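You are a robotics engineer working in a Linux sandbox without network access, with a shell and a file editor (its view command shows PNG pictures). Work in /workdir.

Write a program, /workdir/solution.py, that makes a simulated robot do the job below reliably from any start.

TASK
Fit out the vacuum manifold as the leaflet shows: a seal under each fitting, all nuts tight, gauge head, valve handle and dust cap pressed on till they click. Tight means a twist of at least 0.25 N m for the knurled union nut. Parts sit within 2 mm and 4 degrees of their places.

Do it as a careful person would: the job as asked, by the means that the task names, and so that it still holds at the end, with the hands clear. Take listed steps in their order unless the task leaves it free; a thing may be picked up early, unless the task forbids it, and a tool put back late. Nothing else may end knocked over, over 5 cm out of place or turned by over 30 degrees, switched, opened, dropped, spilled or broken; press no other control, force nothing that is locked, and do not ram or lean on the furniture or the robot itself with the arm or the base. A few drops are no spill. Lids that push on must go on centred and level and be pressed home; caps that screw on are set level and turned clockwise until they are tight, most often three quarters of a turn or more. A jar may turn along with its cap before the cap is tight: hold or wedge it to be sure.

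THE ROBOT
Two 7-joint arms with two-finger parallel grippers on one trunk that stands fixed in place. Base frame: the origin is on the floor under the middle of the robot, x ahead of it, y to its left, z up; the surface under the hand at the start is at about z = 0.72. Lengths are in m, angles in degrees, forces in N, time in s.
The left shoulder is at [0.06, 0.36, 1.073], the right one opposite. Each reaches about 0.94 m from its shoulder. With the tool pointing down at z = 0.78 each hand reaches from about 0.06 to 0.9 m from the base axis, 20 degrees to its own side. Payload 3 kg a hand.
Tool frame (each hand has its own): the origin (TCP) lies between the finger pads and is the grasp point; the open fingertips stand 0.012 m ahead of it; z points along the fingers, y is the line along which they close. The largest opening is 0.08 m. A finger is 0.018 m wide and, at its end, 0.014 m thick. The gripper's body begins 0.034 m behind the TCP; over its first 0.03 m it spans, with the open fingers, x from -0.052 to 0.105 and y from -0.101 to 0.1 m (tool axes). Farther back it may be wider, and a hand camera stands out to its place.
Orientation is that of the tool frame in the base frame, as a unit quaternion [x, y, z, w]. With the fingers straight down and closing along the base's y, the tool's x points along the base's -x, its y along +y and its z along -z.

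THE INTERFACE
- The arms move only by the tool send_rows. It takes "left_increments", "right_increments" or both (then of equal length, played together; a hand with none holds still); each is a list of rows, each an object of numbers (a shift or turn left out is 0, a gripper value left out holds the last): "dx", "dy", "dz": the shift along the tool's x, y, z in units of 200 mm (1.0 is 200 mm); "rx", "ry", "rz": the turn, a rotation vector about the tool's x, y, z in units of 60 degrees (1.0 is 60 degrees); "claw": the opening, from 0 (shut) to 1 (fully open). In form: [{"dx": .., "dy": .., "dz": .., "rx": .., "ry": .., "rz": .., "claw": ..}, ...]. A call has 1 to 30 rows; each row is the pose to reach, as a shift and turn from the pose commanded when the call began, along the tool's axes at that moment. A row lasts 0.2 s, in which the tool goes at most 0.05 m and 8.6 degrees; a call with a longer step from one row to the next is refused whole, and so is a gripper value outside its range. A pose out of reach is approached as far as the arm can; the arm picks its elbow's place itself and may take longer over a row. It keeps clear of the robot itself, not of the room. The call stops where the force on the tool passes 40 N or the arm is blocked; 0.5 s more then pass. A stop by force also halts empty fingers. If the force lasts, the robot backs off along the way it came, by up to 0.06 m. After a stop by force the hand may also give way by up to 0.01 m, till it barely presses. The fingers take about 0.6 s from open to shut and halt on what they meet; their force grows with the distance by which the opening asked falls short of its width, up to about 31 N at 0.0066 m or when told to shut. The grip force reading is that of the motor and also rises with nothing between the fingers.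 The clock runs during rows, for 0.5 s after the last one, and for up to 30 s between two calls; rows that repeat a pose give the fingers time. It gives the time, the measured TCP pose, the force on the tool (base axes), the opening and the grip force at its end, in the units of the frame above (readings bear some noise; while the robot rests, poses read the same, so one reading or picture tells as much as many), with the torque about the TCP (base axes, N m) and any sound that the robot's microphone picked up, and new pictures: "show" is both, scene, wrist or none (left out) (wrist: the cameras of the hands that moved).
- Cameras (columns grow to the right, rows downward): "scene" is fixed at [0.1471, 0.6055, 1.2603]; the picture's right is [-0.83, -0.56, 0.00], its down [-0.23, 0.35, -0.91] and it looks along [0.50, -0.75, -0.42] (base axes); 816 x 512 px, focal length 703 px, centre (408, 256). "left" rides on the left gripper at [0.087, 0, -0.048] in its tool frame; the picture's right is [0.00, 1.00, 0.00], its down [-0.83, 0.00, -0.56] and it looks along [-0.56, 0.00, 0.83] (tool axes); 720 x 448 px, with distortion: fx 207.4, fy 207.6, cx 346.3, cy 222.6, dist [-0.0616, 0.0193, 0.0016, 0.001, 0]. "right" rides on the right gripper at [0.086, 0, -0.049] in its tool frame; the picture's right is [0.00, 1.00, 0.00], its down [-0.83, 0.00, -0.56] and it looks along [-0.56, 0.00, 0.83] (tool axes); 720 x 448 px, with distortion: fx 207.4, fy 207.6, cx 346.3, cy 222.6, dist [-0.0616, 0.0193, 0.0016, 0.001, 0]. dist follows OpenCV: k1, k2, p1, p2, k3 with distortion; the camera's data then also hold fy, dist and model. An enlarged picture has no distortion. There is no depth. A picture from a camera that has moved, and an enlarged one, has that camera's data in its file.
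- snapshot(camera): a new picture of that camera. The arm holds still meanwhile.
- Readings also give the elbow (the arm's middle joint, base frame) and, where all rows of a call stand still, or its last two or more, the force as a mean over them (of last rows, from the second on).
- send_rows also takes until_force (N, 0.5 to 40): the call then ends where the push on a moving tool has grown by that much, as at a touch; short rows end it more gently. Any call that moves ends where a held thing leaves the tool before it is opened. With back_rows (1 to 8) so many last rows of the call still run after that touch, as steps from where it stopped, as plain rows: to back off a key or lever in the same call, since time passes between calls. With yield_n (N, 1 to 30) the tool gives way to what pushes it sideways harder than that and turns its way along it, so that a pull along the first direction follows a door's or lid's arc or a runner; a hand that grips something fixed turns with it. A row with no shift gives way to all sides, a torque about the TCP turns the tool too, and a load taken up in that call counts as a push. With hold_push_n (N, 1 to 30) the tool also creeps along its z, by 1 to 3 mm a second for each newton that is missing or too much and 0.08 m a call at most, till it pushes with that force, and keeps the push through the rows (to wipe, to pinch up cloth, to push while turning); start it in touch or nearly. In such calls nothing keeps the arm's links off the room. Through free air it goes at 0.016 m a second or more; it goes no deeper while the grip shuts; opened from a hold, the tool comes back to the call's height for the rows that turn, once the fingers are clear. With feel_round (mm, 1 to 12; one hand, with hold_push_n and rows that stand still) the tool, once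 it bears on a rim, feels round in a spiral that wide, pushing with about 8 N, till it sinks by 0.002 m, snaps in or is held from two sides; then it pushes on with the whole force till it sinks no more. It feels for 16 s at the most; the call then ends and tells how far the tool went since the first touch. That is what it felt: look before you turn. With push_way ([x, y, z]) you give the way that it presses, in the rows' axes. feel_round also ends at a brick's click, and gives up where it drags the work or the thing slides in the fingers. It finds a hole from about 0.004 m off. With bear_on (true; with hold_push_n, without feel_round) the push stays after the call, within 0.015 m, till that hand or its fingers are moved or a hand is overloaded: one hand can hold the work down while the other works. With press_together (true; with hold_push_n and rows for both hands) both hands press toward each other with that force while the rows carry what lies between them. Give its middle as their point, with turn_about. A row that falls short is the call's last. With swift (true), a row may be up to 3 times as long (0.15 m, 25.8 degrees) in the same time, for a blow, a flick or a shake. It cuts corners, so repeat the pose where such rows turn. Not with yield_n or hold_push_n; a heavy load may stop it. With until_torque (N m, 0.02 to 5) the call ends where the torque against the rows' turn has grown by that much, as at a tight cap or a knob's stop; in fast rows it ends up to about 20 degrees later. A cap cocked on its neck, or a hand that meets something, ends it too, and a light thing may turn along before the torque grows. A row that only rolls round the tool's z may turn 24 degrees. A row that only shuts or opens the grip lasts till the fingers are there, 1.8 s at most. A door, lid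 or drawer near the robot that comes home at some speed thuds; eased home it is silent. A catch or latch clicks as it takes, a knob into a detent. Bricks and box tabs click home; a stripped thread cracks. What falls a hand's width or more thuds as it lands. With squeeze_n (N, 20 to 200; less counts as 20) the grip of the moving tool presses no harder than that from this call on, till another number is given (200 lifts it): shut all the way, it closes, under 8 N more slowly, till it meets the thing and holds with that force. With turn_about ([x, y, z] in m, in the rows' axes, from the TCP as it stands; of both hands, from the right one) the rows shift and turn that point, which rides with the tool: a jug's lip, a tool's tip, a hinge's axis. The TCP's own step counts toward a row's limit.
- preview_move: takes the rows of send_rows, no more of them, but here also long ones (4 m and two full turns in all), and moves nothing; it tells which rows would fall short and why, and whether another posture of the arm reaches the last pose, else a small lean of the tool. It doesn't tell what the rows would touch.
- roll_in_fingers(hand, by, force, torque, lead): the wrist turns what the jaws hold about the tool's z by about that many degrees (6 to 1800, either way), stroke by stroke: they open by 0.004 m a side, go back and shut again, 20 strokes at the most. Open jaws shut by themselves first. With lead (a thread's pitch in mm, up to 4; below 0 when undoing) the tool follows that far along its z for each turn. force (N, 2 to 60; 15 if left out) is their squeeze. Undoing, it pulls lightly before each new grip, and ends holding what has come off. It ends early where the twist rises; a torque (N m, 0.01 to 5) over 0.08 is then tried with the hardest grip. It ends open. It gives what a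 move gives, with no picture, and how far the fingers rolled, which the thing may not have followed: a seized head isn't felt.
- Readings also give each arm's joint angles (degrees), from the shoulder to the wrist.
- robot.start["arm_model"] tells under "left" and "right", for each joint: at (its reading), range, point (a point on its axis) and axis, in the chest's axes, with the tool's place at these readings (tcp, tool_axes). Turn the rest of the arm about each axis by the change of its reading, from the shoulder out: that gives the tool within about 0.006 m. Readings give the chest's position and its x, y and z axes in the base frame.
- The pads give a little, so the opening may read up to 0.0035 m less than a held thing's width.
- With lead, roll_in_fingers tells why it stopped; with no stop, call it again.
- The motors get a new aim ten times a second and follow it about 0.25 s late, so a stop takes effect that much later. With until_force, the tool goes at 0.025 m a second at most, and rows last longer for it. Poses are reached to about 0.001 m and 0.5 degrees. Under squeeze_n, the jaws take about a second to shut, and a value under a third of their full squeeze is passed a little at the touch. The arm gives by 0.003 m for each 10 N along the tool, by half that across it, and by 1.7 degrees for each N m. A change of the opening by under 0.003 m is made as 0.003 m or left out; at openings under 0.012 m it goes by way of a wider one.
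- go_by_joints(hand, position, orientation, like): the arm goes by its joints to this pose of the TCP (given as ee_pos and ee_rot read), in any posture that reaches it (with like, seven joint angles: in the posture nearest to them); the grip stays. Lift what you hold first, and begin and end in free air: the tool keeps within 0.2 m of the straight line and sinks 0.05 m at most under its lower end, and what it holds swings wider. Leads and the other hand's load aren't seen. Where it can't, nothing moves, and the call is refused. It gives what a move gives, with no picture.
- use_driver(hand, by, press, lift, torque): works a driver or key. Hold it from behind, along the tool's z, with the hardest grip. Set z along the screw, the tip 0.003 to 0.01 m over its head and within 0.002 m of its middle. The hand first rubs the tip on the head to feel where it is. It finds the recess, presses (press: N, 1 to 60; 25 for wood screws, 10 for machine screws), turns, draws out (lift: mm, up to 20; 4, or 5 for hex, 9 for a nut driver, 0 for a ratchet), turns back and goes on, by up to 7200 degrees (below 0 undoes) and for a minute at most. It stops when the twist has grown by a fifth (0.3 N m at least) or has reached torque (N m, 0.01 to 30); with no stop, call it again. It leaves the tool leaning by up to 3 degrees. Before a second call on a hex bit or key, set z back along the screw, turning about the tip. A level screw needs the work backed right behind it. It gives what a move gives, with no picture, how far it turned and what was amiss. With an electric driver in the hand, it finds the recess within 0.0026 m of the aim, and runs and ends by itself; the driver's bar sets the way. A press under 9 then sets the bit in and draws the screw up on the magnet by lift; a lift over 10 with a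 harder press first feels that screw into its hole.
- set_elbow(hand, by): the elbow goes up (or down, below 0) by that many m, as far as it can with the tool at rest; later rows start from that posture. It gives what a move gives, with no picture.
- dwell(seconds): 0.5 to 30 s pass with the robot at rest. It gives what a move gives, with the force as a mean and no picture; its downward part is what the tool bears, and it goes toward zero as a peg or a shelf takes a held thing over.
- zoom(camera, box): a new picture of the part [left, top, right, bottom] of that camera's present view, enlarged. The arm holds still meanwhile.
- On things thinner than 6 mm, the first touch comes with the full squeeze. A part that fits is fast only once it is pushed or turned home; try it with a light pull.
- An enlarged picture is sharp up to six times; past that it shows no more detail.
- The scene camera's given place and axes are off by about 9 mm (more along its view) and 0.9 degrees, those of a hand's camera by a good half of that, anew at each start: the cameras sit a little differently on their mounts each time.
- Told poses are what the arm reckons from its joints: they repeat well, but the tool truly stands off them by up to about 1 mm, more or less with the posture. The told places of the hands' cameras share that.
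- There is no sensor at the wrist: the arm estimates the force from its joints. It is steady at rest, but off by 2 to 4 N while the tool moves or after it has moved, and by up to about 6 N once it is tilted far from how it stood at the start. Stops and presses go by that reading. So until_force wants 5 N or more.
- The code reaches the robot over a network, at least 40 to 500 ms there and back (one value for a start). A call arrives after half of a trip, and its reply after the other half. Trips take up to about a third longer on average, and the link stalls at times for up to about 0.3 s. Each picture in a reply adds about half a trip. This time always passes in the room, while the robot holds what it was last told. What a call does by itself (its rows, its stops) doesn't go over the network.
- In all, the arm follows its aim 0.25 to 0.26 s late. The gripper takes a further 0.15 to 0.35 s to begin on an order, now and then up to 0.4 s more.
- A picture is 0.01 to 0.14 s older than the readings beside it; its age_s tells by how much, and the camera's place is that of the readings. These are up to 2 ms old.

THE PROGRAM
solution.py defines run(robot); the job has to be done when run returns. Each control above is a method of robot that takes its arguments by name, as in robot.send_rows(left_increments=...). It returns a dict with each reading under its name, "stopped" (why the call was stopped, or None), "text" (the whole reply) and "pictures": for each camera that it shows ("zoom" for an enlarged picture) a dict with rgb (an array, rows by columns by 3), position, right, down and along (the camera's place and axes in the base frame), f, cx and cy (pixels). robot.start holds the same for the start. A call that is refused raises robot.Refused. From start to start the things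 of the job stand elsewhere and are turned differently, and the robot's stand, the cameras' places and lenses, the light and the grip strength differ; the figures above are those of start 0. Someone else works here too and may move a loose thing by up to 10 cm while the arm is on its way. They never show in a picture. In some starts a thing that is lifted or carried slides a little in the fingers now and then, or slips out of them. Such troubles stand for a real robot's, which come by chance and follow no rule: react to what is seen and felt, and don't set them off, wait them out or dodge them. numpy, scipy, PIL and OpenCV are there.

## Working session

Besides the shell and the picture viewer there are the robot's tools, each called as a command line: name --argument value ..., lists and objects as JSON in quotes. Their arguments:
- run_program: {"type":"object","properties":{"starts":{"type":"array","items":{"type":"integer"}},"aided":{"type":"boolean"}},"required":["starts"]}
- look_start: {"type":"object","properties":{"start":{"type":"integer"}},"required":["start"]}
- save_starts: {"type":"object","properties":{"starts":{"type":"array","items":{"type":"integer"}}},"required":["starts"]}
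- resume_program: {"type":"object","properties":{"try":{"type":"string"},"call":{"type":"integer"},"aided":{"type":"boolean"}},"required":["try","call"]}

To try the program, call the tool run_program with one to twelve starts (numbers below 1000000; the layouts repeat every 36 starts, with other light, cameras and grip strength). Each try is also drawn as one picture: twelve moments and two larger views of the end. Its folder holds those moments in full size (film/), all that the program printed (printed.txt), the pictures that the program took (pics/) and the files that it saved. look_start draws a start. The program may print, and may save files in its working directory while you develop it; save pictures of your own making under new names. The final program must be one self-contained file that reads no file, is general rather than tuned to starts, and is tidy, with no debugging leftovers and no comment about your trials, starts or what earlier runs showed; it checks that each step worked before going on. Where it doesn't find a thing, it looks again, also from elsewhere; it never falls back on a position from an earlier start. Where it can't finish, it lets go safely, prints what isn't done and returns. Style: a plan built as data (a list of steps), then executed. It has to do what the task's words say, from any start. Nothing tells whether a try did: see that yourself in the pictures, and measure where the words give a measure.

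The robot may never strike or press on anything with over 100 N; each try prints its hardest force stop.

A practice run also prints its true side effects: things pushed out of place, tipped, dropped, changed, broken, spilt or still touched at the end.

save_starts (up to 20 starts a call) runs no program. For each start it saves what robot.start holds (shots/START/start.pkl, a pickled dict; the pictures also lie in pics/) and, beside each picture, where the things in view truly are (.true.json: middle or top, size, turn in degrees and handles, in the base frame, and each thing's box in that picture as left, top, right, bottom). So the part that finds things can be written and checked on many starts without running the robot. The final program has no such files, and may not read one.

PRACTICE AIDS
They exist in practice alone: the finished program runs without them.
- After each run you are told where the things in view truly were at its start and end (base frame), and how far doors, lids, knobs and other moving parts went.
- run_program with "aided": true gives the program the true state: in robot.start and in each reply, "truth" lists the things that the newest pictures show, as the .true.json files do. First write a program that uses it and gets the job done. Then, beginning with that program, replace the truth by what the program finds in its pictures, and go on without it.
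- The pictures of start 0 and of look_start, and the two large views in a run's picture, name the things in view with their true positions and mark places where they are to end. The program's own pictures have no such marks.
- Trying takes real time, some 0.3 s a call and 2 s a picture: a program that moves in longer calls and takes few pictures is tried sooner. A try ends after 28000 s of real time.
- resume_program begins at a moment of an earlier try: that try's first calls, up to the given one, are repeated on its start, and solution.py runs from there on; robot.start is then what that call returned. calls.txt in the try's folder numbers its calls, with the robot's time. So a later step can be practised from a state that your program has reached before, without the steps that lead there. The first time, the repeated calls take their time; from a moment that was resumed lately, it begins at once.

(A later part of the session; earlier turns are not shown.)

run_program --starts '[52,88]' --aided true

```text
start 52: the program ran to its end; ended at 1392 s after 784 calls; force stops 1, the hardest at 40 N; side effects: none; picture: runs/030_start52/film.png
truly, at the start (base frame, m): centring seal middle [0.643, 0.18, 0.726], turned -61.0 degrees; sensor tube middle [0.537, -0.094, 0.747], turned 92.0 degrees; centring seal middle [0.601, -0.156, 0.726], turned 12.0 degrees; brass vent valve middle [0.743, -0.124, 0.744], turned 105.0 degrees; centring seal middle [0.339, 0.086, 0.726], turned 128.0 degrees; copper hose barb middle [0.657, 0.123, 0.747], turned 74.0 degrees; centring seal middle [0.649, -0.368, 0.726], turned -131.0 degrees; blue blanking stub middle [0.614, -0.554, 0.737], turned 93.0 degrees; knurled union nut middle [0.382, -0.3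, 0.731], turned 87.0 degrees; knurled union nut middle [0.858, -0.391, 0.731], turned -111.0 degrees; knurled union nut middle [0.549, -0.282, 0.731], turned 102.0 degrees; knurled union nut middle [0.531, -0.373, 0.731], turned -89.0 degrees; green gauge head middle [0.75, -0.383, 0.742], turned -5.0 degrees; black valve handle middle [0.544, 0.024, 0.727], turned 119.0 degrees; red dust cap middle [0.563, 0.246, 0.73], turned 51.0 degrees; black grooved roller middle [0.555, 0.302, 0.74], turned -90.0 degrees
truly, at the end (base frame, m): centring seal middle [0.675, -0.033, 0.798], turned -18.0 degrees; sensor tube middle [0.675, -0.032, 0.827], turned 117.0 degrees; centring seal middle [0.675, -0.189, 0.798], turned -160.0 degrees; brass vent valve middle [0.676, -0.111, 0.824], turned 115.0 degrees; centring seal middle [0.675, -0.111, 0.798], turned 113.0 degrees; copper hose barb middle [0.676, -0.188, 0.827], turned -30.0 degrees; centring seal middle [0.675, -0.266, 0.798], turned -161.0 degrees; blue blanking stub middle [0.675, -0.266, 0.817], turned 93.0 degrees; knurled union nut middle [0.675, -0.111, 0.799], turned -3.0 degrees; knurled union nut middle [0.675, -0.267, 0.799], turned 41.0 degrees; knurled union nut middle [0.675, -0.033, 0.799], turned -131.0 degrees; knurled union nut middle [0.675, -0.189, 0.799], turned 47.0 degrees; green gauge head middle [0.675, -0.032, 0.862], turned -93.0 degrees; black valve handle middle [0.676, -0.111, 0.844], turned 79.0 degrees; red dust cap middle [0.676, -0.188, 0.848], turned -57.0 degrees; black grooved roller middle [0.555, 0.47, 0.74], turned -90.0 degrees
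136 set seal GAUGE: dropped by harness.
187 set seal VENT: seal slipped out of right hand.
348 set vent valve VENT: dropped by harness.
481 set union nut GAUGE: union nut slipped out of right hand.
510 set union nut GAUGE: dropped by harness.
783 set union nut PUMP: union nut slipped out of right hand.
817 set union nut PUMP: union nut slipped out of right hand.
1122 set gauge head GAUGE: dropped by harness.
1139 set gauge head GAUGE: gauge head is not to be made out in fingers.
1167 set gauge head GAUGE: gauge head slipped out of right hand.
1364 set dust cap PUMP: dropped by harness.
1391 The manifold is fitted out.

start 88: the program ran to its end; ended at 2324 s after 1253 calls; force stops 0; side effects: none; picture: runs/030_start88/film.png
truly, at the start (base frame, m): centring seal middle [0.643, 0.18, 0.726], turned -61.0 degrees; sensor tube middle [0.537, -0.094, 0.747], turned 92.0 degrees; centring seal middle [0.601, -0.156, 0.726], turned 12.0 degrees; brass vent valve middle [0.743, -0.124, 0.744], turned 105.0 degrees; centring seal middle [0.339, 0.086, 0.726], turned 128.0 degrees; copper hose barb middle [0.657, 0.123, 0.747], turned 74.0 degrees; centring seal middle [0.649, -0.368, 0.726], turned -131.0 degrees; blue blanking stub middle [0.614, -0.554, 0.737], turned 93.0 degrees; knurled union nut middle [0.382, -0.3, 0.731], turned 87.0 degrees; knurled union nut middle [0.858, -0.391, 0.731], turned -111.0 degrees; knurled union nut middle [0.549, -0.282, 0.731], turned 102.0 degrees; knurled union nut middle [0.531, -0.373, 0.731], turned -89.0 degrees; green gauge head middle [0.75, -0.383, 0.742], turned -5.0 degrees; black valve handle middle [0.544, 0.024, 0.727], turned 119.0 degrees; red dust cap middle [0.563, 0.246, 0.73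], turned 51.0 degrees; black grooved roller middle [0.555, 0.302, 0.74], turned -90.0 degrees
truly, at the end (base frame, m): centring seal middle [0.675, -0.033, 0.798], turned 118.0 degrees; sensor tube middle [0.675, -0.033, 0.827], turned -95.0 degrees; centring seal middle [0.675, -0.189, 0.798], turned -35.0 degrees; brass vent valve middle [0.675, -0.111, 0.824], turned 75.0 degrees; centring seal middle [0.675, -0.111, 0.798], turned 127.0 degrees; copper hose barb middle [0.675, -0.189, 0.827], turned -65.0 degrees; centring seal middle [0.675, -0.267, 0.798], turned -160.0 degrees; blue blanking stub middle [0.675, -0.267, 0.817], turned 93.0 degrees; knurled union nut middle [0.675, -0.111, 0.799], turned -50.0 degrees; knurled union nut middle [0.675, -0.267, 0.799], turned 42.0 degrees; knurled union nut middle [0.675, -0.033, 0.799], turned -126.0 degrees; knurled union nut middle [0.675, -0.189, 0.799], turned 35.0 degrees; green gauge head middle [0.675, -0.033, 0.862], turned -5.0 degrees; black valve handle middle [0.675, -0.111, 0.844], turned 79.0 degrees; red dust cap middle [0.674, -0.188, 0.858], turned -57.0 degrees; black grooved roller middle [0.555, 0.47, 0.74], turned -90.0 degrees
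121 set seal GAUGE: dropped by harness.
256 set sensor tube GAUGE: sensor tube slipped out of right hand.
301 set vent valve VENT: dropped by harness.
422 set union nut GAUGE: dropped by harness.
522 set union nut VENT: union nut slipped out of left hand.
1027 set gauge head GAUGE: dropped by harness.
1153 set dust cap PUMP: dropped by harness.
1261 set dust cap PUMP: no dust cap is to be seen.
1365 set dust cap PUMP: no dust cap is to be seen.
1466 set dust cap PUMP: no dust cap is to be seen.
1570 set dust cap PUMP: no dust cap is to be seen.
1676 set dust cap PUMP: no dust cap is to be seen.
1780 set dust cap PUMP: no dust cap is to be seen.
1884 set dust cap PUMP: no dust cap is to be seen.
1986 set dust cap PUMP: no dust cap is to be seen.
2093 set dust cap PUMP: no dust cap is to be seen.
2198 set dust cap PUMP: no dust cap is to be seen.
2302 set dust cap PUMP: no dust cap is to be seen.
2324 Not done: set dust cap PUMP; press home dust cap PUMP.
```

```bash
cd /workdir && ls && wc -l src/*.py && cat mk.sh && cat src/a_head.py
```

```text
__pycache__
bv.py
cal0.pkl
dev
e1.py
ed.py
grid.py
lg.sh
mk.sh
mounts.pkl
pic.py
pics
runs
sheet.py
shots
solution.py
src
src_018
src_019
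src_026
src_old
st.py
start0
t1.py
t10.py
t11.py
t12.py
t13.py
t14.py
t15.py
t16.py
t17.py
t18.py
t19.py
t2.py
t20.py
t21.py
t22.py
t23.py
t24.py
t25.py
t26.py
t3.py
t4.py
t5.py
t6.py
t7.py
t8.py
t9.py
tab.py
truth.py
v
vis.py
   75 src/a_head.py
  166 src/b_shape.py
  220 src/c_view.py
  305 src/d_bench.py
  300 src/e_arm.py
  160 src/f_choice.py
  546 src/g_job.py
 1772 total
#!/bin/sh
cd /workdir; cat src/*.py > solution.py; for f in "$@"; do cat dev/$f.py >> solution.py; done; python3 -m py_compile solution.py
"""Fit out the vacuum manifold: four seals, four fittings, four union nuts and three push-on tops.

Every part is a turned shape, so it is found by laying its outline on the edges in the hand cameras' pictures.
Grasps and paths are checked against a height map of the bench. The job itself is the list that plan() returns.
"""
import contextlib
import copy
import functools
import itertools
from collections import Counter
from dataclasses import dataclass, field, replace

import cv2
import numpy as np
from scipy.ndimage import maximum_filter1d
from scipy.optimize import least_squares
from scipy.spatial import Delaunay, cKDTree
from scipy.spatial.transform import Rotation

MM = 0.001
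AHEAD, LEFT, UP = np.eye(3)
TABLE = 0.72


class Trouble(Exception):
    """Something did not go as planned; the step is taken up again from what can be seen."""


class Lost(Trouble):
    """A part is no longer where it was known to be."""

    def __init__(self, text, near):
        super().__init__(text)
        self.near = np.array([*near[:2], TABLE])


def unit(v):
    v = np.asarray(v, float)
    return v / np.linalg.norm(v, axis=-1, keepdims=True)


def spin(vector):
    """The rotation matrix of a rotation vector given in degrees."""
    return Rotation.from_rotvec(vector, degrees=True).as_matrix()


def angle_between(a, b):
    return float(np.degrees(np.arctan2(np.linalg.norm(np.cross(a, b)), np.dot(a, b))))


def across(axis):
    """Two unit vectors square to the axis and to each other."""
    u = unit(np.cross(axis, LEFT if abs(axis[1]) < 0.8 else AHEAD))
    return u, np.cross(axis, u)


def bearing(degrees):
    """The level unit vector at that angle from straight ahead."""
    a = np.radians(degrees)
    return np.stack([np.cos(a), np.sin(a), np.zeros_like(a)], axis=-1)


def apart(a, b):
    """The distance between points as seen from above."""
    return np.linalg.norm((np.asarray(a) - np.asarray(b))[..., :2], axis=-1)


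def lattice(*ways):
    """All shifts made of steps along some directions; each way is (direction, reach, step)."""
    shifts = np.zeros((1, 3))
    for direction, reach, step in ways:
        count = int(round(reach / step))
        shifts = (shifts[:, None] + np.arange(-count, count + 1)[:, None] * step * np.asarray(direction, float)).reshape(-1, 3)
    return shifts
```

```bash
cd /workdir && cat src/g_job.py
```

```text
# ---------------------------------------------------------------- the job

TILES = [np.array([x, y, TABLE]) for y, xs in ((-0.5, (0.45, 0.65, 0.87)), (-0.19, (0.87, 0.65, 0.45)), (0.12, (0.45, 0.65, 0.87)))
         for x in xs]
TALLEST = 55 * MM  # of the loose parts
TIGHT = 0.33       # N m; what the task asks, and a margin
RUN_DOWN = 800     # degrees that a nut turns at least before it can be tight
NUDGES = 1.2 * MM * np.array([0 * UP, 0 * UP, LEFT, -LEFT, AHEAD, -AHEAD])  # of the aim, while a part does not go on


class Job:
    def __init__(self, robot):
        self.arms = self.right, self.left = Arm(robot, "right"), Arm(robot, "left")
        self.bench = self.table = None
        self.suspect = None  # where a part was last lost
        self.whim = 0.0      # grows with each failure of a step, so that it is tried another way

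    # Getting about

    def overhead(self):
        """What to keep above on the way: all that is known, and any loose part that may have been put elsewhere."""
        known = self.bench.relief().widened(HEADROOM).heights if self.bench else np.full(Relief.SIZE, TABLE + 0.2)
        return Relief(np.maximum(known, TABLE + TALLEST + 0.05 * self.whim))

    def park(self, arm):
        if np.linalg.norm(arm.pose.point - arm.home.point) > 0.02:
            arm.go_home(self.overhead())

    def ready(self, arm):
        """Clear the other arm out of the way, and bring this one into a good posture."""
        self.park(self.left if arm is self.right else self.right)
        if arm.wound:
            self.park(arm)

    def reaches(self, arm, *poses):
        self.ready(arm)
        return arm.reaches(*poses)

    def approach(self, arm, pose, opening=None):
        self.ready(arm)
        arm.travel(pose, self.overhead(), opening)

    def bring(self, arm, pose, opening=None):
        self.approach(arm, pose, opening)
        if arm.wound:
            self.approach(arm, pose, opening)
        if np.linalg.norm(arm.point - pose.point) > 15 * MM:
            raise Trouble(f"the {arm.side} arm falls short")

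    def bring_over(self, arm, point, height, turn):
        """Bring a hand's camera to where it sees a point well."""
        yaw = turn + (arm.heading(point) if turn % 180 else 0)
        pose = arm.within_reach(Pose(point + height * UP - 0.025 * bearing(yaw), yaw), 0.02)
        self.approach(arm, pose.raised(max(0.0, HEADROOM - self.overhead().gap(arm.points(pose, FULL_OPENING)))), FULL_OPENING)

    def outlook(self, arm, pose, hover, own, points):
        """The least height over a pose, from hover on, at which nothing but some parts hides the points from the hand's camera."""
        screen, eye = self.bench.relief(own, strange=0).widened(3 * MM).screen, pose.point + pose.axes @ arm.eye
        return min(hover + np.arange(0, 0.13, 0.01), key=lambda height: max(screen(points, eye + height * UP).mean(), 0.2) + height)

    def overlook(self, spots, turn=0, height=0.33):
        """Pictures of the table round the spots, from high up."""
        views = []
        for spot in spots:
            arm = self.left if spot[1] > 0.05 else self.right
            self.bring_over(arm, spot, height, -turn * arm.sign)
            views.append(arm.look(spot, height + 0.07))
        return views

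    # Finding things

    def survey(self):
        """Find the manifold, learn how the cameras sit, and find the parts."""
        views = self.overlook([tile + self.whim * np.array([-0.1, 0.1, 0]) for tile in TILES])
        for arm in self.arms:
            arm.camera.table = np.median([view.logs(1.0)[::4, ::4] for view in views if view.camera is arm.camera], axis=(0, 1, 2))
        ports = find_ports([view for view in views if view.camera is self.right.camera])
        if ports is None:
            raise Trouble("the manifold is not to be seen")
        self.bench = Bench(ports, views)
        for arm, pair in ((self.left, ports[:2]), (self.right, ports[1:3])):
            close = []
            for height, turn in ((0.17, 1), (0.09, -70), (0.09, 1), (0.09, 70)):
                self.bring_over(arm, pair.mean(axis=0), height, turn)
                close.append(arm.look(pair.mean(axis=0), 0.13))
            ports = calibrate(close, ports)
        for view in views:
            view.remount(view.camera.mount)
        self.bench = Bench(ports, views)
        for again in (False, False, True):
            more = self.overlook(TILES, 180) if again and self.bench.missing() else []
            identify(self.bench, views + more, upright=True)
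        self.bench.note_strangers(views)
        self.table = Delaunay([point[:2] for point in (*TILES, *(part.fit.base for part in self.bench.loose()))])

    def search(self):
        """Look for what is missing: round the place where it was lost, then all over, each from two sides."""
        near = [] if self.suspect is None else [self.suspect]
        for port, top in enumerate(self.bench.ports):
            if near and apart(top, self.suspect) < 0.06:
                self.take_stock(port)
        views = []
        for spots, turn in ((near, 0), (near, 180), (TILES, 0), (TILES, 180)):
            if spots and self.bench.missing():
                fresh = self.overlook(spots, turn)
                self.recheck(fresh)
                identify(self.bench, fresh, plainly=True)
                views += fresh
        identify(self.bench, views, upright=True, plainly=True, among_strangers=True)
        identify(self.bench, views)
        if self.bench.missing():
            self.bench.mistaken.clear()
        self.suspect = None

    def recheck(self, views):
        """Forget the places of loose parts that the pictures no longer show there. Gives those places."""
        left = []
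        for part in self.bench.loose():
            showing = [view for view in views if view.shows(part.fit.centre, 30)]
            screens = showing and [self.bench.relief([part], strange=0).screen]
            fits = [locate(view, part.fit, level(4 * MM), screens=screens) for view in showing]
            if fits and max(fit.share for fit in fits) > 0.6 and best(fits).score < 0.75 * part.kind.sure:
                left.append(part.fit.base)
                part.fit = None
        return left

    def glance(self, part):
        """Look from above at a part and those round it, and find any that have been moved. Tells whether the part is there."""
        views = self.overlook([np.array([*part.fit.base[:2], TABLE])], height=0.24)
        left = self.recheck(views)
        if left:
            identify(self.bench, views, plainly=True)
            self.suspect = np.array([*left[0][:2], TABLE])
            self.search()
        return bool(part.fit)

    def inspect(self, arm, part):
        """Look closely at a loose part."""
        shape, old = part.kind.shape, part.fit
        view = arm.look(old.centre, max(2 * shape.radius, shape.height) + 30 * MM)
        screens = [self.bench.relief([part], strange=0).screen]
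        turns = [] if abs(old.axis[2]) > 0.985 else [10 * UP]
        fit = locate(view, old, level(10 * MM), turns, screens)
        if part.kind.lying == 90:
            fit = unless(fit, locate(view, old.turned(-old.axis), level(10 * MM), turns, screens))
        fit = unless(fit, locate(view, fit, [*level(2 * MM), 3 * MM * UP], 5 * np.array(across(fit.axis)), screens))
        if fit.score < part.kind.sure + 0.2 * (part.kind.likeness(view.tint(fit, screens)) < 0.2):
            raise self.bench.doubt(part, f"the {part.kind.name} is not where it was")
        part.fit = fit

    def measure_load(self, arm):
        """See how the held part sits in the fingers."""
        shape, (x, y, z) = arm.held.shape, arm.axes.T
        guess = arm.held.carried(arm.point, arm.axes)
        view = arm.look(guess.centre, np.hypot(2 * shape.radius, shape.height) + 12 * MM)
        fit = locate(view, guess, [4 * MM * x, 0.7 * MM * y, 4 * MM * z], [2.5 * y])
        for turn in (0, -12, 12, -24, 24):
            if fit.score < 1.3 * arm.load.kind.sure:
                fit = best([fit, locate(view, guess.turned(spin(turn * y) @ guess.axis), [12 * MM * x, MM * y, 12 * MM * z], [4 * y])])
        if fit.score < 0.85 * arm.load.kind.sure:
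            raise Trouble(f"the {arm.load.kind.name} is not to be made out in the fingers")
        arm.held = fit.within(arm.point, arm.axes)
        return fit

    def confirm(self, arm, port):
        """See that the topmost part on a port sits where it should. If not, it counts as loose or lost."""
        stack = self.bench.stacks[port]
        part = stack.pop()
        seat = part.fit
        view = arm.look(seat.centre, np.hypot(2 * seat.shape.radius, seat.shape.height) + 20 * MM)
        screens = [self.bench.pile(port).screen, self.bench.relief([*stack, part], strange=0).screen]
        fit = unless(locate(view, seat, [*level(1.5 * MM), 5 * MM * UP], [2.5 * AHEAD, 2.5 * LEFT], screens),
                     locate(view, seat, [*level(5 * MM), 4 * MM * UP], [6 * AHEAD, 6 * LEFT], screens))
        high = fit.centre[2] - seat.centre[2]
        if fit.score < part.kind.sure + 0.05 or high < -(3 + part.kind.sinks) * MM:
            part.fit, part.fast = None, False
            raise Lost(f"the {part.kind.name} is not on port {LABELS[port]}", seat.base)
        if apart(fit.centre, seat.centre) > 4 * MM or high > 2.5 * MM or angle_between(fit.axis, UP) > 4:
            part.fit, part.fast = fit, False
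            raise Trouble(f"the {part.kind.name} sits askew on port {LABELS[port]}")
        stack.append(part)

    def take_stock(self, port):
        """See, from the top down, what is left of a port's pile. A missing part that comes next may have landed on it."""
        stack = self.bench.stacks[port]
        for part in self.bench.missing():
            if self.bench.wants(part.kind, port):
                part.fit = self.bench.seat(part.kind, port)
                stack.append(part)
                break
        while not stack[-1].fast:
            top = stack[-1]
            self.bring_over(self.right, top.fit.base, top.fit.shape.height + 0.05, 0)
            with contextlib.suppress(Trouble):
                self.confirm(self.right, port)
            if top.fit:
                break

    # Carrying things

    def room_at(self, part, strange):
        own = [part] + [other for stack in self.bench.stacks for other in stack if apart(other.fit.base, part.fit.base) < 0.02]
        return Room(self.bench.relief(own, strange), [other.fit for other in own], self.whim)

    def room_on(self, port, coming, leaving=()):
        stack = self.bench.stacks[port]
        return Room(self.bench.relief([*stack, *leaving]), [part.fit for part in stack] + coming, self.whim)

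    def free_spot(self, near, roomy=False, leaving=()):
        """A spot of the table in easy reach of both hands, with room round it; a roomy one has room for a hand that leans low."""
        grid = Relief.grid(5).astype(float)
        taken = self.bench.relief(leaving).heights[::5, ::5] > TABLE + MM
        room = cv2.distanceTransform((~taken).astype(np.uint8), cv2.DIST_L2, 5) * 5 * MM
        strain = sum(np.maximum(np.abs(apart(grid, arm.shoulder) - 0.58) - 0.17, 0) for arm in self.arms)
        cramp = np.maximum(0.14 + 0.1 * roomy - (grid - self.bench.ports[0]) @ self.bench.front, 0)
        worth = np.minimum(room, 0.08 + 0.05 * roomy) - (strain + cramp) / (1 + 3 * roomy) - (self.table.find_simplex(grid[..., :2]) < 0)
        worth -= 0.05 * apart(grid, near + self.whim * bearing(1000 * self.whim))
        return grid[np.unravel_index(worth.argmax(), worth.shape)]

    def aside(self, part):
        """An ending that puts a part down on a free spot. It is the dearer the more often that was done."""
        fallen = part.fit.axis[2] < 0.7
        spot, room = self.free_spot(part.fit.base, fallen, [part]), Room(self.bench.relief([part]), whim=self.whim)

        def ending(arm, held):
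            give = room.setting_down(arm, part.kind, held, spot, fallen)
            return give and replace(give, cost=give.cost + 2 * DETOUR_COST * part.detours)
        return ending

    def cost_of_taking(self, part, without=(), more=()):
        """What the best grasp of a loose part costs, if some parts are gone and some more are there."""
        room = Room(self.bench.relief([part, *without], LOW_STRANGE, more), [part.fit], self.whim)
        ways = carries(self.arms, part, room, [lambda arm, held: Choice(0, arm, None, 0)])
        return ways[0][0] if ways else np.inf

    def shut_off(self, part):
        """Whether a loose part will be much harder to take when the manifold is fitted out as far as its layer."""
        if (part.fit.base - self.bench.ports[0]) @ self.bench.front > 0.12 or part.fit.centre[2] > PORT_TOP or part.detours > 2:
            return False
        layers = 1 + max(kinds.index(part.kind) for kinds in PILES if part.kind in kinds)
        full = [self.bench.seat(kind, port) for port, kinds in enumerate(PILES) for kind in kinds[:layers]]
        return any(self.cost_of_taking(part, gone, full) > self.cost_of_taking(part, gone) + DETOUR_COST for gone in ([], self.bench.loose()))

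    def plan_carry(self, part, endings):
        """How to take a part and how to be rid of it. None if no hand gets at it."""
        for strange in (STRANGE, LOW_STRANGE, 0)[:3 if self.whim else 2]:
            for _, take, give in carries(self.arms, part, self.room_at(part, strange), endings)[:12]:
                if self.reaches(take.arm, take.pose.raised(0.1), take.pose, give.pose):
                    return take, give
        return None

    def pick(self, part, take):
        arm, planned = take.arm, part.fit
        skin = planned.shape.surface(planned.base, planned.axis)
        hover = skin[:, 2].max() + 12 * MM - arm.points(take.pose, take.opening)[:, 2].min()
        upper = skin[skin[:, 2] > planned.centre[2]][::20]
        self.bring(arm, take.pose.raised(self.outlook(arm, take.pose, hover, [part], upper)), take.opening)
        self.inspect(arm, part)
        if np.linalg.norm(part.fit.centre - planned.centre) > 4 * MM or angle_between(part.fit.axis, planned.axis) > 10:
            raise Trouble(f"the {part.kind.name} lies otherwise than it seemed")
        pose = take.pose.shifted(part.fit.centre - planned.centre)
        arm.aim(pose.raised(hover), 2 * MM)
        arm.take_stand()
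        arm.feel(pose, 10)
        if arm.point[2] > pose.point[2] + 2.5 * MM:
            raise Trouble(f"something is in the way of the {part.kind.name}")
        arm.aim(pose, 0.8 * MM)
        arm.grip()
        arm.held, part.fit = part.fit.within(arm.point, arm.axes), None
        if not -6 < arm.opening / MM - part.kind.width < 4:
            arm.release(take.opening)
            raise Lost(f"the fingers did not close on the {part.kind.name}", pose.point)
        arm.held = Fit(arm.held.shape, arm.held.base - arm.held.centre[1] * LEFT, unit(arm.held.axis * [1, 0, 1]))
        arm.load = part
        arm.follow([pose.raised(8 * MM)])

    def set_down(self, give):
        arm, part = give.arm, give.arm.load
        self.bring(arm, give.pose.raised(25 * MM))
        arm.feel(give.pose.raised(-6 * MM), 7, 2 * MM)
        arm.release(give.opening)
        part.fit, part.detours = give.rest, part.detours + 1
        arm.follow([arm.pose.raised(20 * MM)])

    def line_up(self, arm, give, room, pile, rise, screen):
        """Look at the held part and at the pile that it goes on, and give the pose that has its base so high over the pile's."""
        kind, hover = arm.load.kind, arm.pose.point[2] - give.pose.point[2]
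        seat = Fit(kind.shape, pile.base + rise * UP, UP)
        for _ in range(3):
            held = self.measure_load(arm)
            view = arm.look(pile.base + max(0.0, pile.shape.height - 22 * MM) * UP, pile.shape.height + 40 * MM)
            seen = locate(view, pile, level(3 * MM), screens=[held.screen, screen])
            if seen.score < 0.18:
                raise Lost(f"what the {kind.name} goes on is not as it was left", pile.base)
            before, give = give, (room.seating(arm, kind, arm.held, seat, 4 * MM, yaws=[give.pose.yaw])
                                  or room.seating(arm, kind, arm.held, seat, 4 * MM))
            if not give:
                raise Trouble(f"the {kind.name} has shifted too far in the fingers")
            give.pose = give.pose.shifted(seen.base - pile.base)
            if abs(give.pose.lean - before.pose.lean) + abs(give.pose.yaw - before.pose.yaw) < 5:
                break
            self.bring(arm, give.pose.raised(hover))
        return give

    def lower(self, arm, give, room, under, pile, rise):
        """Lower the held part onto a pile of parts, till its base is so high over the pile's."""
        shape, screen = arm.held.shape, self.bench.relief(under, strange=0).screen
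        hover = pile.shape.height - rise + 12 * MM
        rim = pile.base + pile.shape.height * UP + 12 * MM * bearing(np.arange(0, 360, 30))
        outlook = self.outlook(arm, give.pose, hover, under, rim)
        self.bring(arm, give.pose.raised(outlook))
        for nudge in NUDGES:
            give = self.line_up(arm, give, room, pile, rise, screen)
            give.pose = give.pose.shifted(spin(give.pose.yaw * UP) @ nudge)
            engaged = shape.meets(pile.shape) - rise - give.short
            arm.follow([give.pose.raised(hover - 5 * MM)])
            arm.take_stand()
            if not arm.feel(give.pose.raised(engaged + 2.5 * MM), 9):
                arm.aim(give.pose.raised(engaged + 2.5 * MM))
                arm.feel(give.pose.raised(0 if give.short else -4 * MM), 9, 2.5 * MM)
            propped = -Relief(fits=[pile]).gap(arm.points(give.pose, arm.opening))  # where the fingertips come down on the pile
            if arm.point[2] - give.pose.point[2] < max(min(0.8 * engaged, 4 * MM), propped + 2.5 * MM):
                return give
            arm.follow([give.pose.raised(outlook)])
        raise Lost(f"the {arm.load.kind.name} does not go on", pile.base)

    def mount(self, give, port):
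        """Set the held part on a port."""
        arm, stack, pile = give.arm, self.bench.stacks[port], self.bench.pile(port)
        part, seat = arm.load, self.bench.seat(arm.load.kind, port)
        if apart(arm.point, seat.base) > 0.15:
            self.bring(arm, give.pose.shifted(0.08 * self.bench.front + (pile.shape.height + 12 * MM) * UP))
        arm.clicked = False
        give = self.lower(arm, give, self.room_on(port, [seat]), stack, pile, part.kind.seat * MM)
        arm.release(give.opening)
        part.fast, part.turned = arm.clicked, 0.0
        part.fit = self.bench.seat(part.kind, port, part.fast)
        stack.append(part)
        arm.follow([give.pose.raised(25 * MM)])
        self.confirm(arm, port)

    def move(self, part, port=None):
        """Carry a part to a port, or to a better place from which to do so. Tells whether a hand got at it."""
        if not part.fit or not self.glance(part):
            return False
        endings = [self.aside(part)]
        if port is not None and self.bench.wants(part.kind, port):
            seat = self.bench.seat(part.kind, port)
            room = self.room_on(port, [seat], [part])
            endings.append(lambda arm, held: room.seating(arm, part.kind, held, seat))
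        take, give = self.plan_carry(part, endings) or (None, None)
        if take:
            self.pick(part, take)
            if give.rest:
                self.set_down(give)
            else:
                self.mount(give, port)
        return bool(take)

    def draw_out(self, seal):
        """Stand the sensor tube on a free spot; then, with the tube set on it, slide a seal to where a hand gets at it."""
        tube = next((part for part in self.bench.loose() if part.kind is SENSOR), None)
        if not tube or not seal.fit:
            return False
        if not tube.detours or tube.fit.axis[2] < 0.9:
            return self.move(tube)
        relief, rise = self.bench.relief([seal, tube]), (SENSOR.seat - SEAL.seat) * MM
        room, seat = Room(relief, whim=self.whim), Fit(SENSOR.shape, seal.fit.base + rise * UP, UP)
        for track in tracks(self.arms, self.bench.relief([seal]), seal)[:8]:
            way = self.plan_carry(tube, [lambda arm, held: room.seating(arm, SENSOR, held, seat, 0, track=track)])
            if way:
                take, give = way
                arm = take.arm
                self.pick(tube, take)
                self.lower(arm, give, room, [seal], seal.fit, rise)
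                start = replace(arm.pose, point=arm.point + 0.5 * MM * UP)
                arm.follow([start])
                arm.feel(start.shifted(track[-1]), 12)
                seal.fit = Fit(SEAL.shape, seal.fit.base + (arm.point - start.point) * [1, 1, 0], UP)
                arm.follow([arm.pose.raised(20 * MM)])
                self.measure_load(arm)
                self.put_away(arm)
                return True
        return False

    def make_room(self, part):
        """Take away a neighbour that keeps the hands from a part; or else draw the part out, if it is a seal. Tells whether it did."""
        if not part.fit:
            return False
        near = [other for other in self.bench.loose() if other is not part and apart(other.fit.base, part.fit.base) < 0.2]
        near.sort(key=lambda other: apart(other.fit.base, part.fit.base) + 0.1 * other.detours)
        if near and self.cost_of_taking(part, near) < np.inf:
            last = next(k for k in range(len(near)) if self.cost_of_taking(part, near[:k + 1]) < np.inf)
            if any(map(self.move, near[last::-1])):
                return True
        return part.kind is SEAL and (self.draw_out(part) or any(map(self.move, near)))

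    def put_away(self, arm):
        """Put what a hand holds down on a free spot."""
        spot = self.free_spot(arm.point)
        give = Room(self.bench.relief(), whim=self.whim).setting_down(arm, arm.load.kind, arm.held, spot, True)
        if not (give and self.reaches(arm, give.pose)):
            give, self.suspect = Choice(0, arm, Pose(spot + 25 * MM * UP), FULL_OPENING), spot
        self.set_down(give)

    # The steps

    def clear_way(self):
        """Bring forward the parts that would be shut off by what is on the manifold when their turn comes."""
        for part in 3 * self.bench.loose():
            if part.fit and part.fit is not part.checked:
                if not (self.shut_off(part) and (self.move(part) or self.make_room(part))):
                    part.checked = part.fit

    def set_on(self, kind, port):
        if self.suspect is not None or not any(part.kind is kind for part in self.bench.loose()):
            self.search()
        self.clear_way()
        if not self.bench.wants(kind, port):
            return
        parts = sorted((part for part in self.bench.loose() if part.kind is kind), key=lambda part: -part.fit.base @ self.bench.along)
        parts = [part for part in parts if apart(part.fit.centre, self.bench.ports[port]) < 0.02] or parts
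        if not parts:
            raise Trouble(f"no {kind.name} is to be seen")
        if not any(self.move(part, port) for part in parts) and all(part.fit for part in parts):
            part = max(parts, key=lambda part: part.fit.score)
            if not self.make_room(part) and part.fit:
                raise self.bench.doubt(part, f"no hand gets at the {kind.name}")

    def tighten(self, kind, port):
        """Turn a nut clockwise, stroke by stroke, till it takes the twist that makes it tight."""
        nut, seat = self.bench.fitted(kind, port), self.bench.seat(kind, port, True)
        room = Room(self.bench.relief(self.bench.stacks[port]), whim=self.whim)
        ways = sweeps(self.arms, room, seat, PORT_TOP + self.bench.pile(port).shape.height)
        arm, run = next(((arm, run) for arm, run in ways if self.reaches(arm, run[0], run[len(run) // 2], run[-1])), (None, None))
        if not arm:
            raise Trouble(f"no hand can turn the nut on port {LABELS[port]}")
        wrench = Wrench(arm, run, (kind.width + 10) * MM)
        self.bring(arm, run[0].raised(12 * MM), wrench.opening)
        arm.aim(run[0].raised(12 * MM), MM)
        arm.feel(run[0], 12)
        if arm.point[2] > run[0].point[2] + 3 * MM:
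            raise Trouble(f"something is in the way of the nut on port {LABELS[port]}")
        limit, proofs = nut.turned + 2 * RUN_DOWN, 0
        while not nut.fast and nut.turned < limit:
            firm, turned = wrench.stroke()
            nut.turned += max(turned, 30)
            proofs = proofs + 1 if (firm or nut.turned > 1.4 * RUN_DOWN) and wrench.strain() > TIGHT else 0
            nut.fast = proofs >= (1 if nut.turned > RUN_DOWN else 3)
        nut.fit = seat
        arm.follow([arm.pose.raised(20 * MM)])
        self.confirm(arm, port)
        if not nut.fast:
            raise Trouble(f"the nut on port {LABELS[port]} does not get tight")

    def press(self, kind, port):
        """Press a top down with the shut fingertips till it clicks."""
        part = self.bench.fitted(kind, port)
        room, choices = self.room_on(port, []), []
        for arm, lean in itertools.product(self.arms, LEANS[:8]):
            axis = UP @ Pose(UP, 0, lean).axes
            held = Fit(kind.shape, np.array([9 * np.sign(lean), 0, 12]) * MM - (kind.shape.height + 3 * MM) * axis, axis)
            choices.append(room.pose_for(arm, held, part.fit.centre, lean, 0.0))
        push = cheapest(choices)
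        if not push:
            raise Trouble(f"no hand can press the {kind.name}")
        arm = push.arm
        self.bring(arm, push.pose.raised(10 * MM), 0.0)
        arm.aim(push.pose, MM)
        arm.clicked = False
        arm.feel(push.pose.raised(-0.036), 37 if self.whim else 33, 1.3 * MM)
        if arm.clicked:
            part.fit, part.fast = self.bench.seat(kind, port, True), True
        arm.follow([push.pose.raised(20 * MM)], 0.05)
        if not part.fast:
            self.confirm(arm, port)
            raise Trouble(f"the {kind.name} did not click")

    def recover(self):
        """Empty the hands."""
        for arm in self.arms:
            arm.come_free()
            if arm.load:
                self.put_away(arm)

    def retire(self):
        for arm in self.arms:
            self.park(arm)


# ---------------------------------------------------------------- the plan

@dataclass(eq=False)
class Step:
    text: str
    action: callable
    kind: Kind = None
    port: int = None
    tried: bool = False

    def done(self, job):
        if self.kind is None:
            return self.tried
        part = job.bench and job.bench.fitted(self.kind, self.port)
        return bool(part) and (part.fast or self.action is Job.set_on)

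    def do(self, job):
        self.action(job, *(() if self.kind is None else (self.kind, self.port)))
        self.tried = True


def plan():
    """The leaflet's steps: the seals, the fittings, the nuts, the tops."""
    steps = [Step("find the manifold and the parts", Job.survey), Step("clear the way", Job.clear_way)]
    for layer, finish in enumerate((None, None, ("tighten", Job.tighten), ("press home", Job.press))):
        for port, pile in enumerate(PILES):
            if layer < len(pile):
                what = f"the {pile[layer].name} on port {LABELS[port]}"
                steps.append(Step(f"set {what}", Job.set_on, pile[layer], port))
                if finish:
                    steps.append(Step(f"{finish[0]} {what}", finish[1], pile[layer], port))
    return steps


def run(robot):
    job, steps, tries, failures = Job(robot), plan(), Counter(), Counter()

    def attempt(text, *actions):
        try:
            for action in actions:
                action(job)
        except (Trouble, robot.Refused) as trouble:
            failures[text] += 1
            job.suspect = getattr(trouble, "near", job.suspect)
            print(f"Trying to {text}: {trouble}.")

    while (step := next((step for step in steps if not step.done(job)), None)) and tries[step] < 12:
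        job.whim = 0.2 * max(0, failures[step.text] - 1, tries[step] - 4)
        tries[step] += 1
        attempt(step.text, Job.recover, step.do)
    for _ in range(2):
        attempt("take the hands clear", Job.recover, Job.retire)
    undone = [step.text for step in steps if not step.done(job)]
    print("Not done: " + "; ".join(undone) + "." if undone else "The manifold is fitted out.")
```

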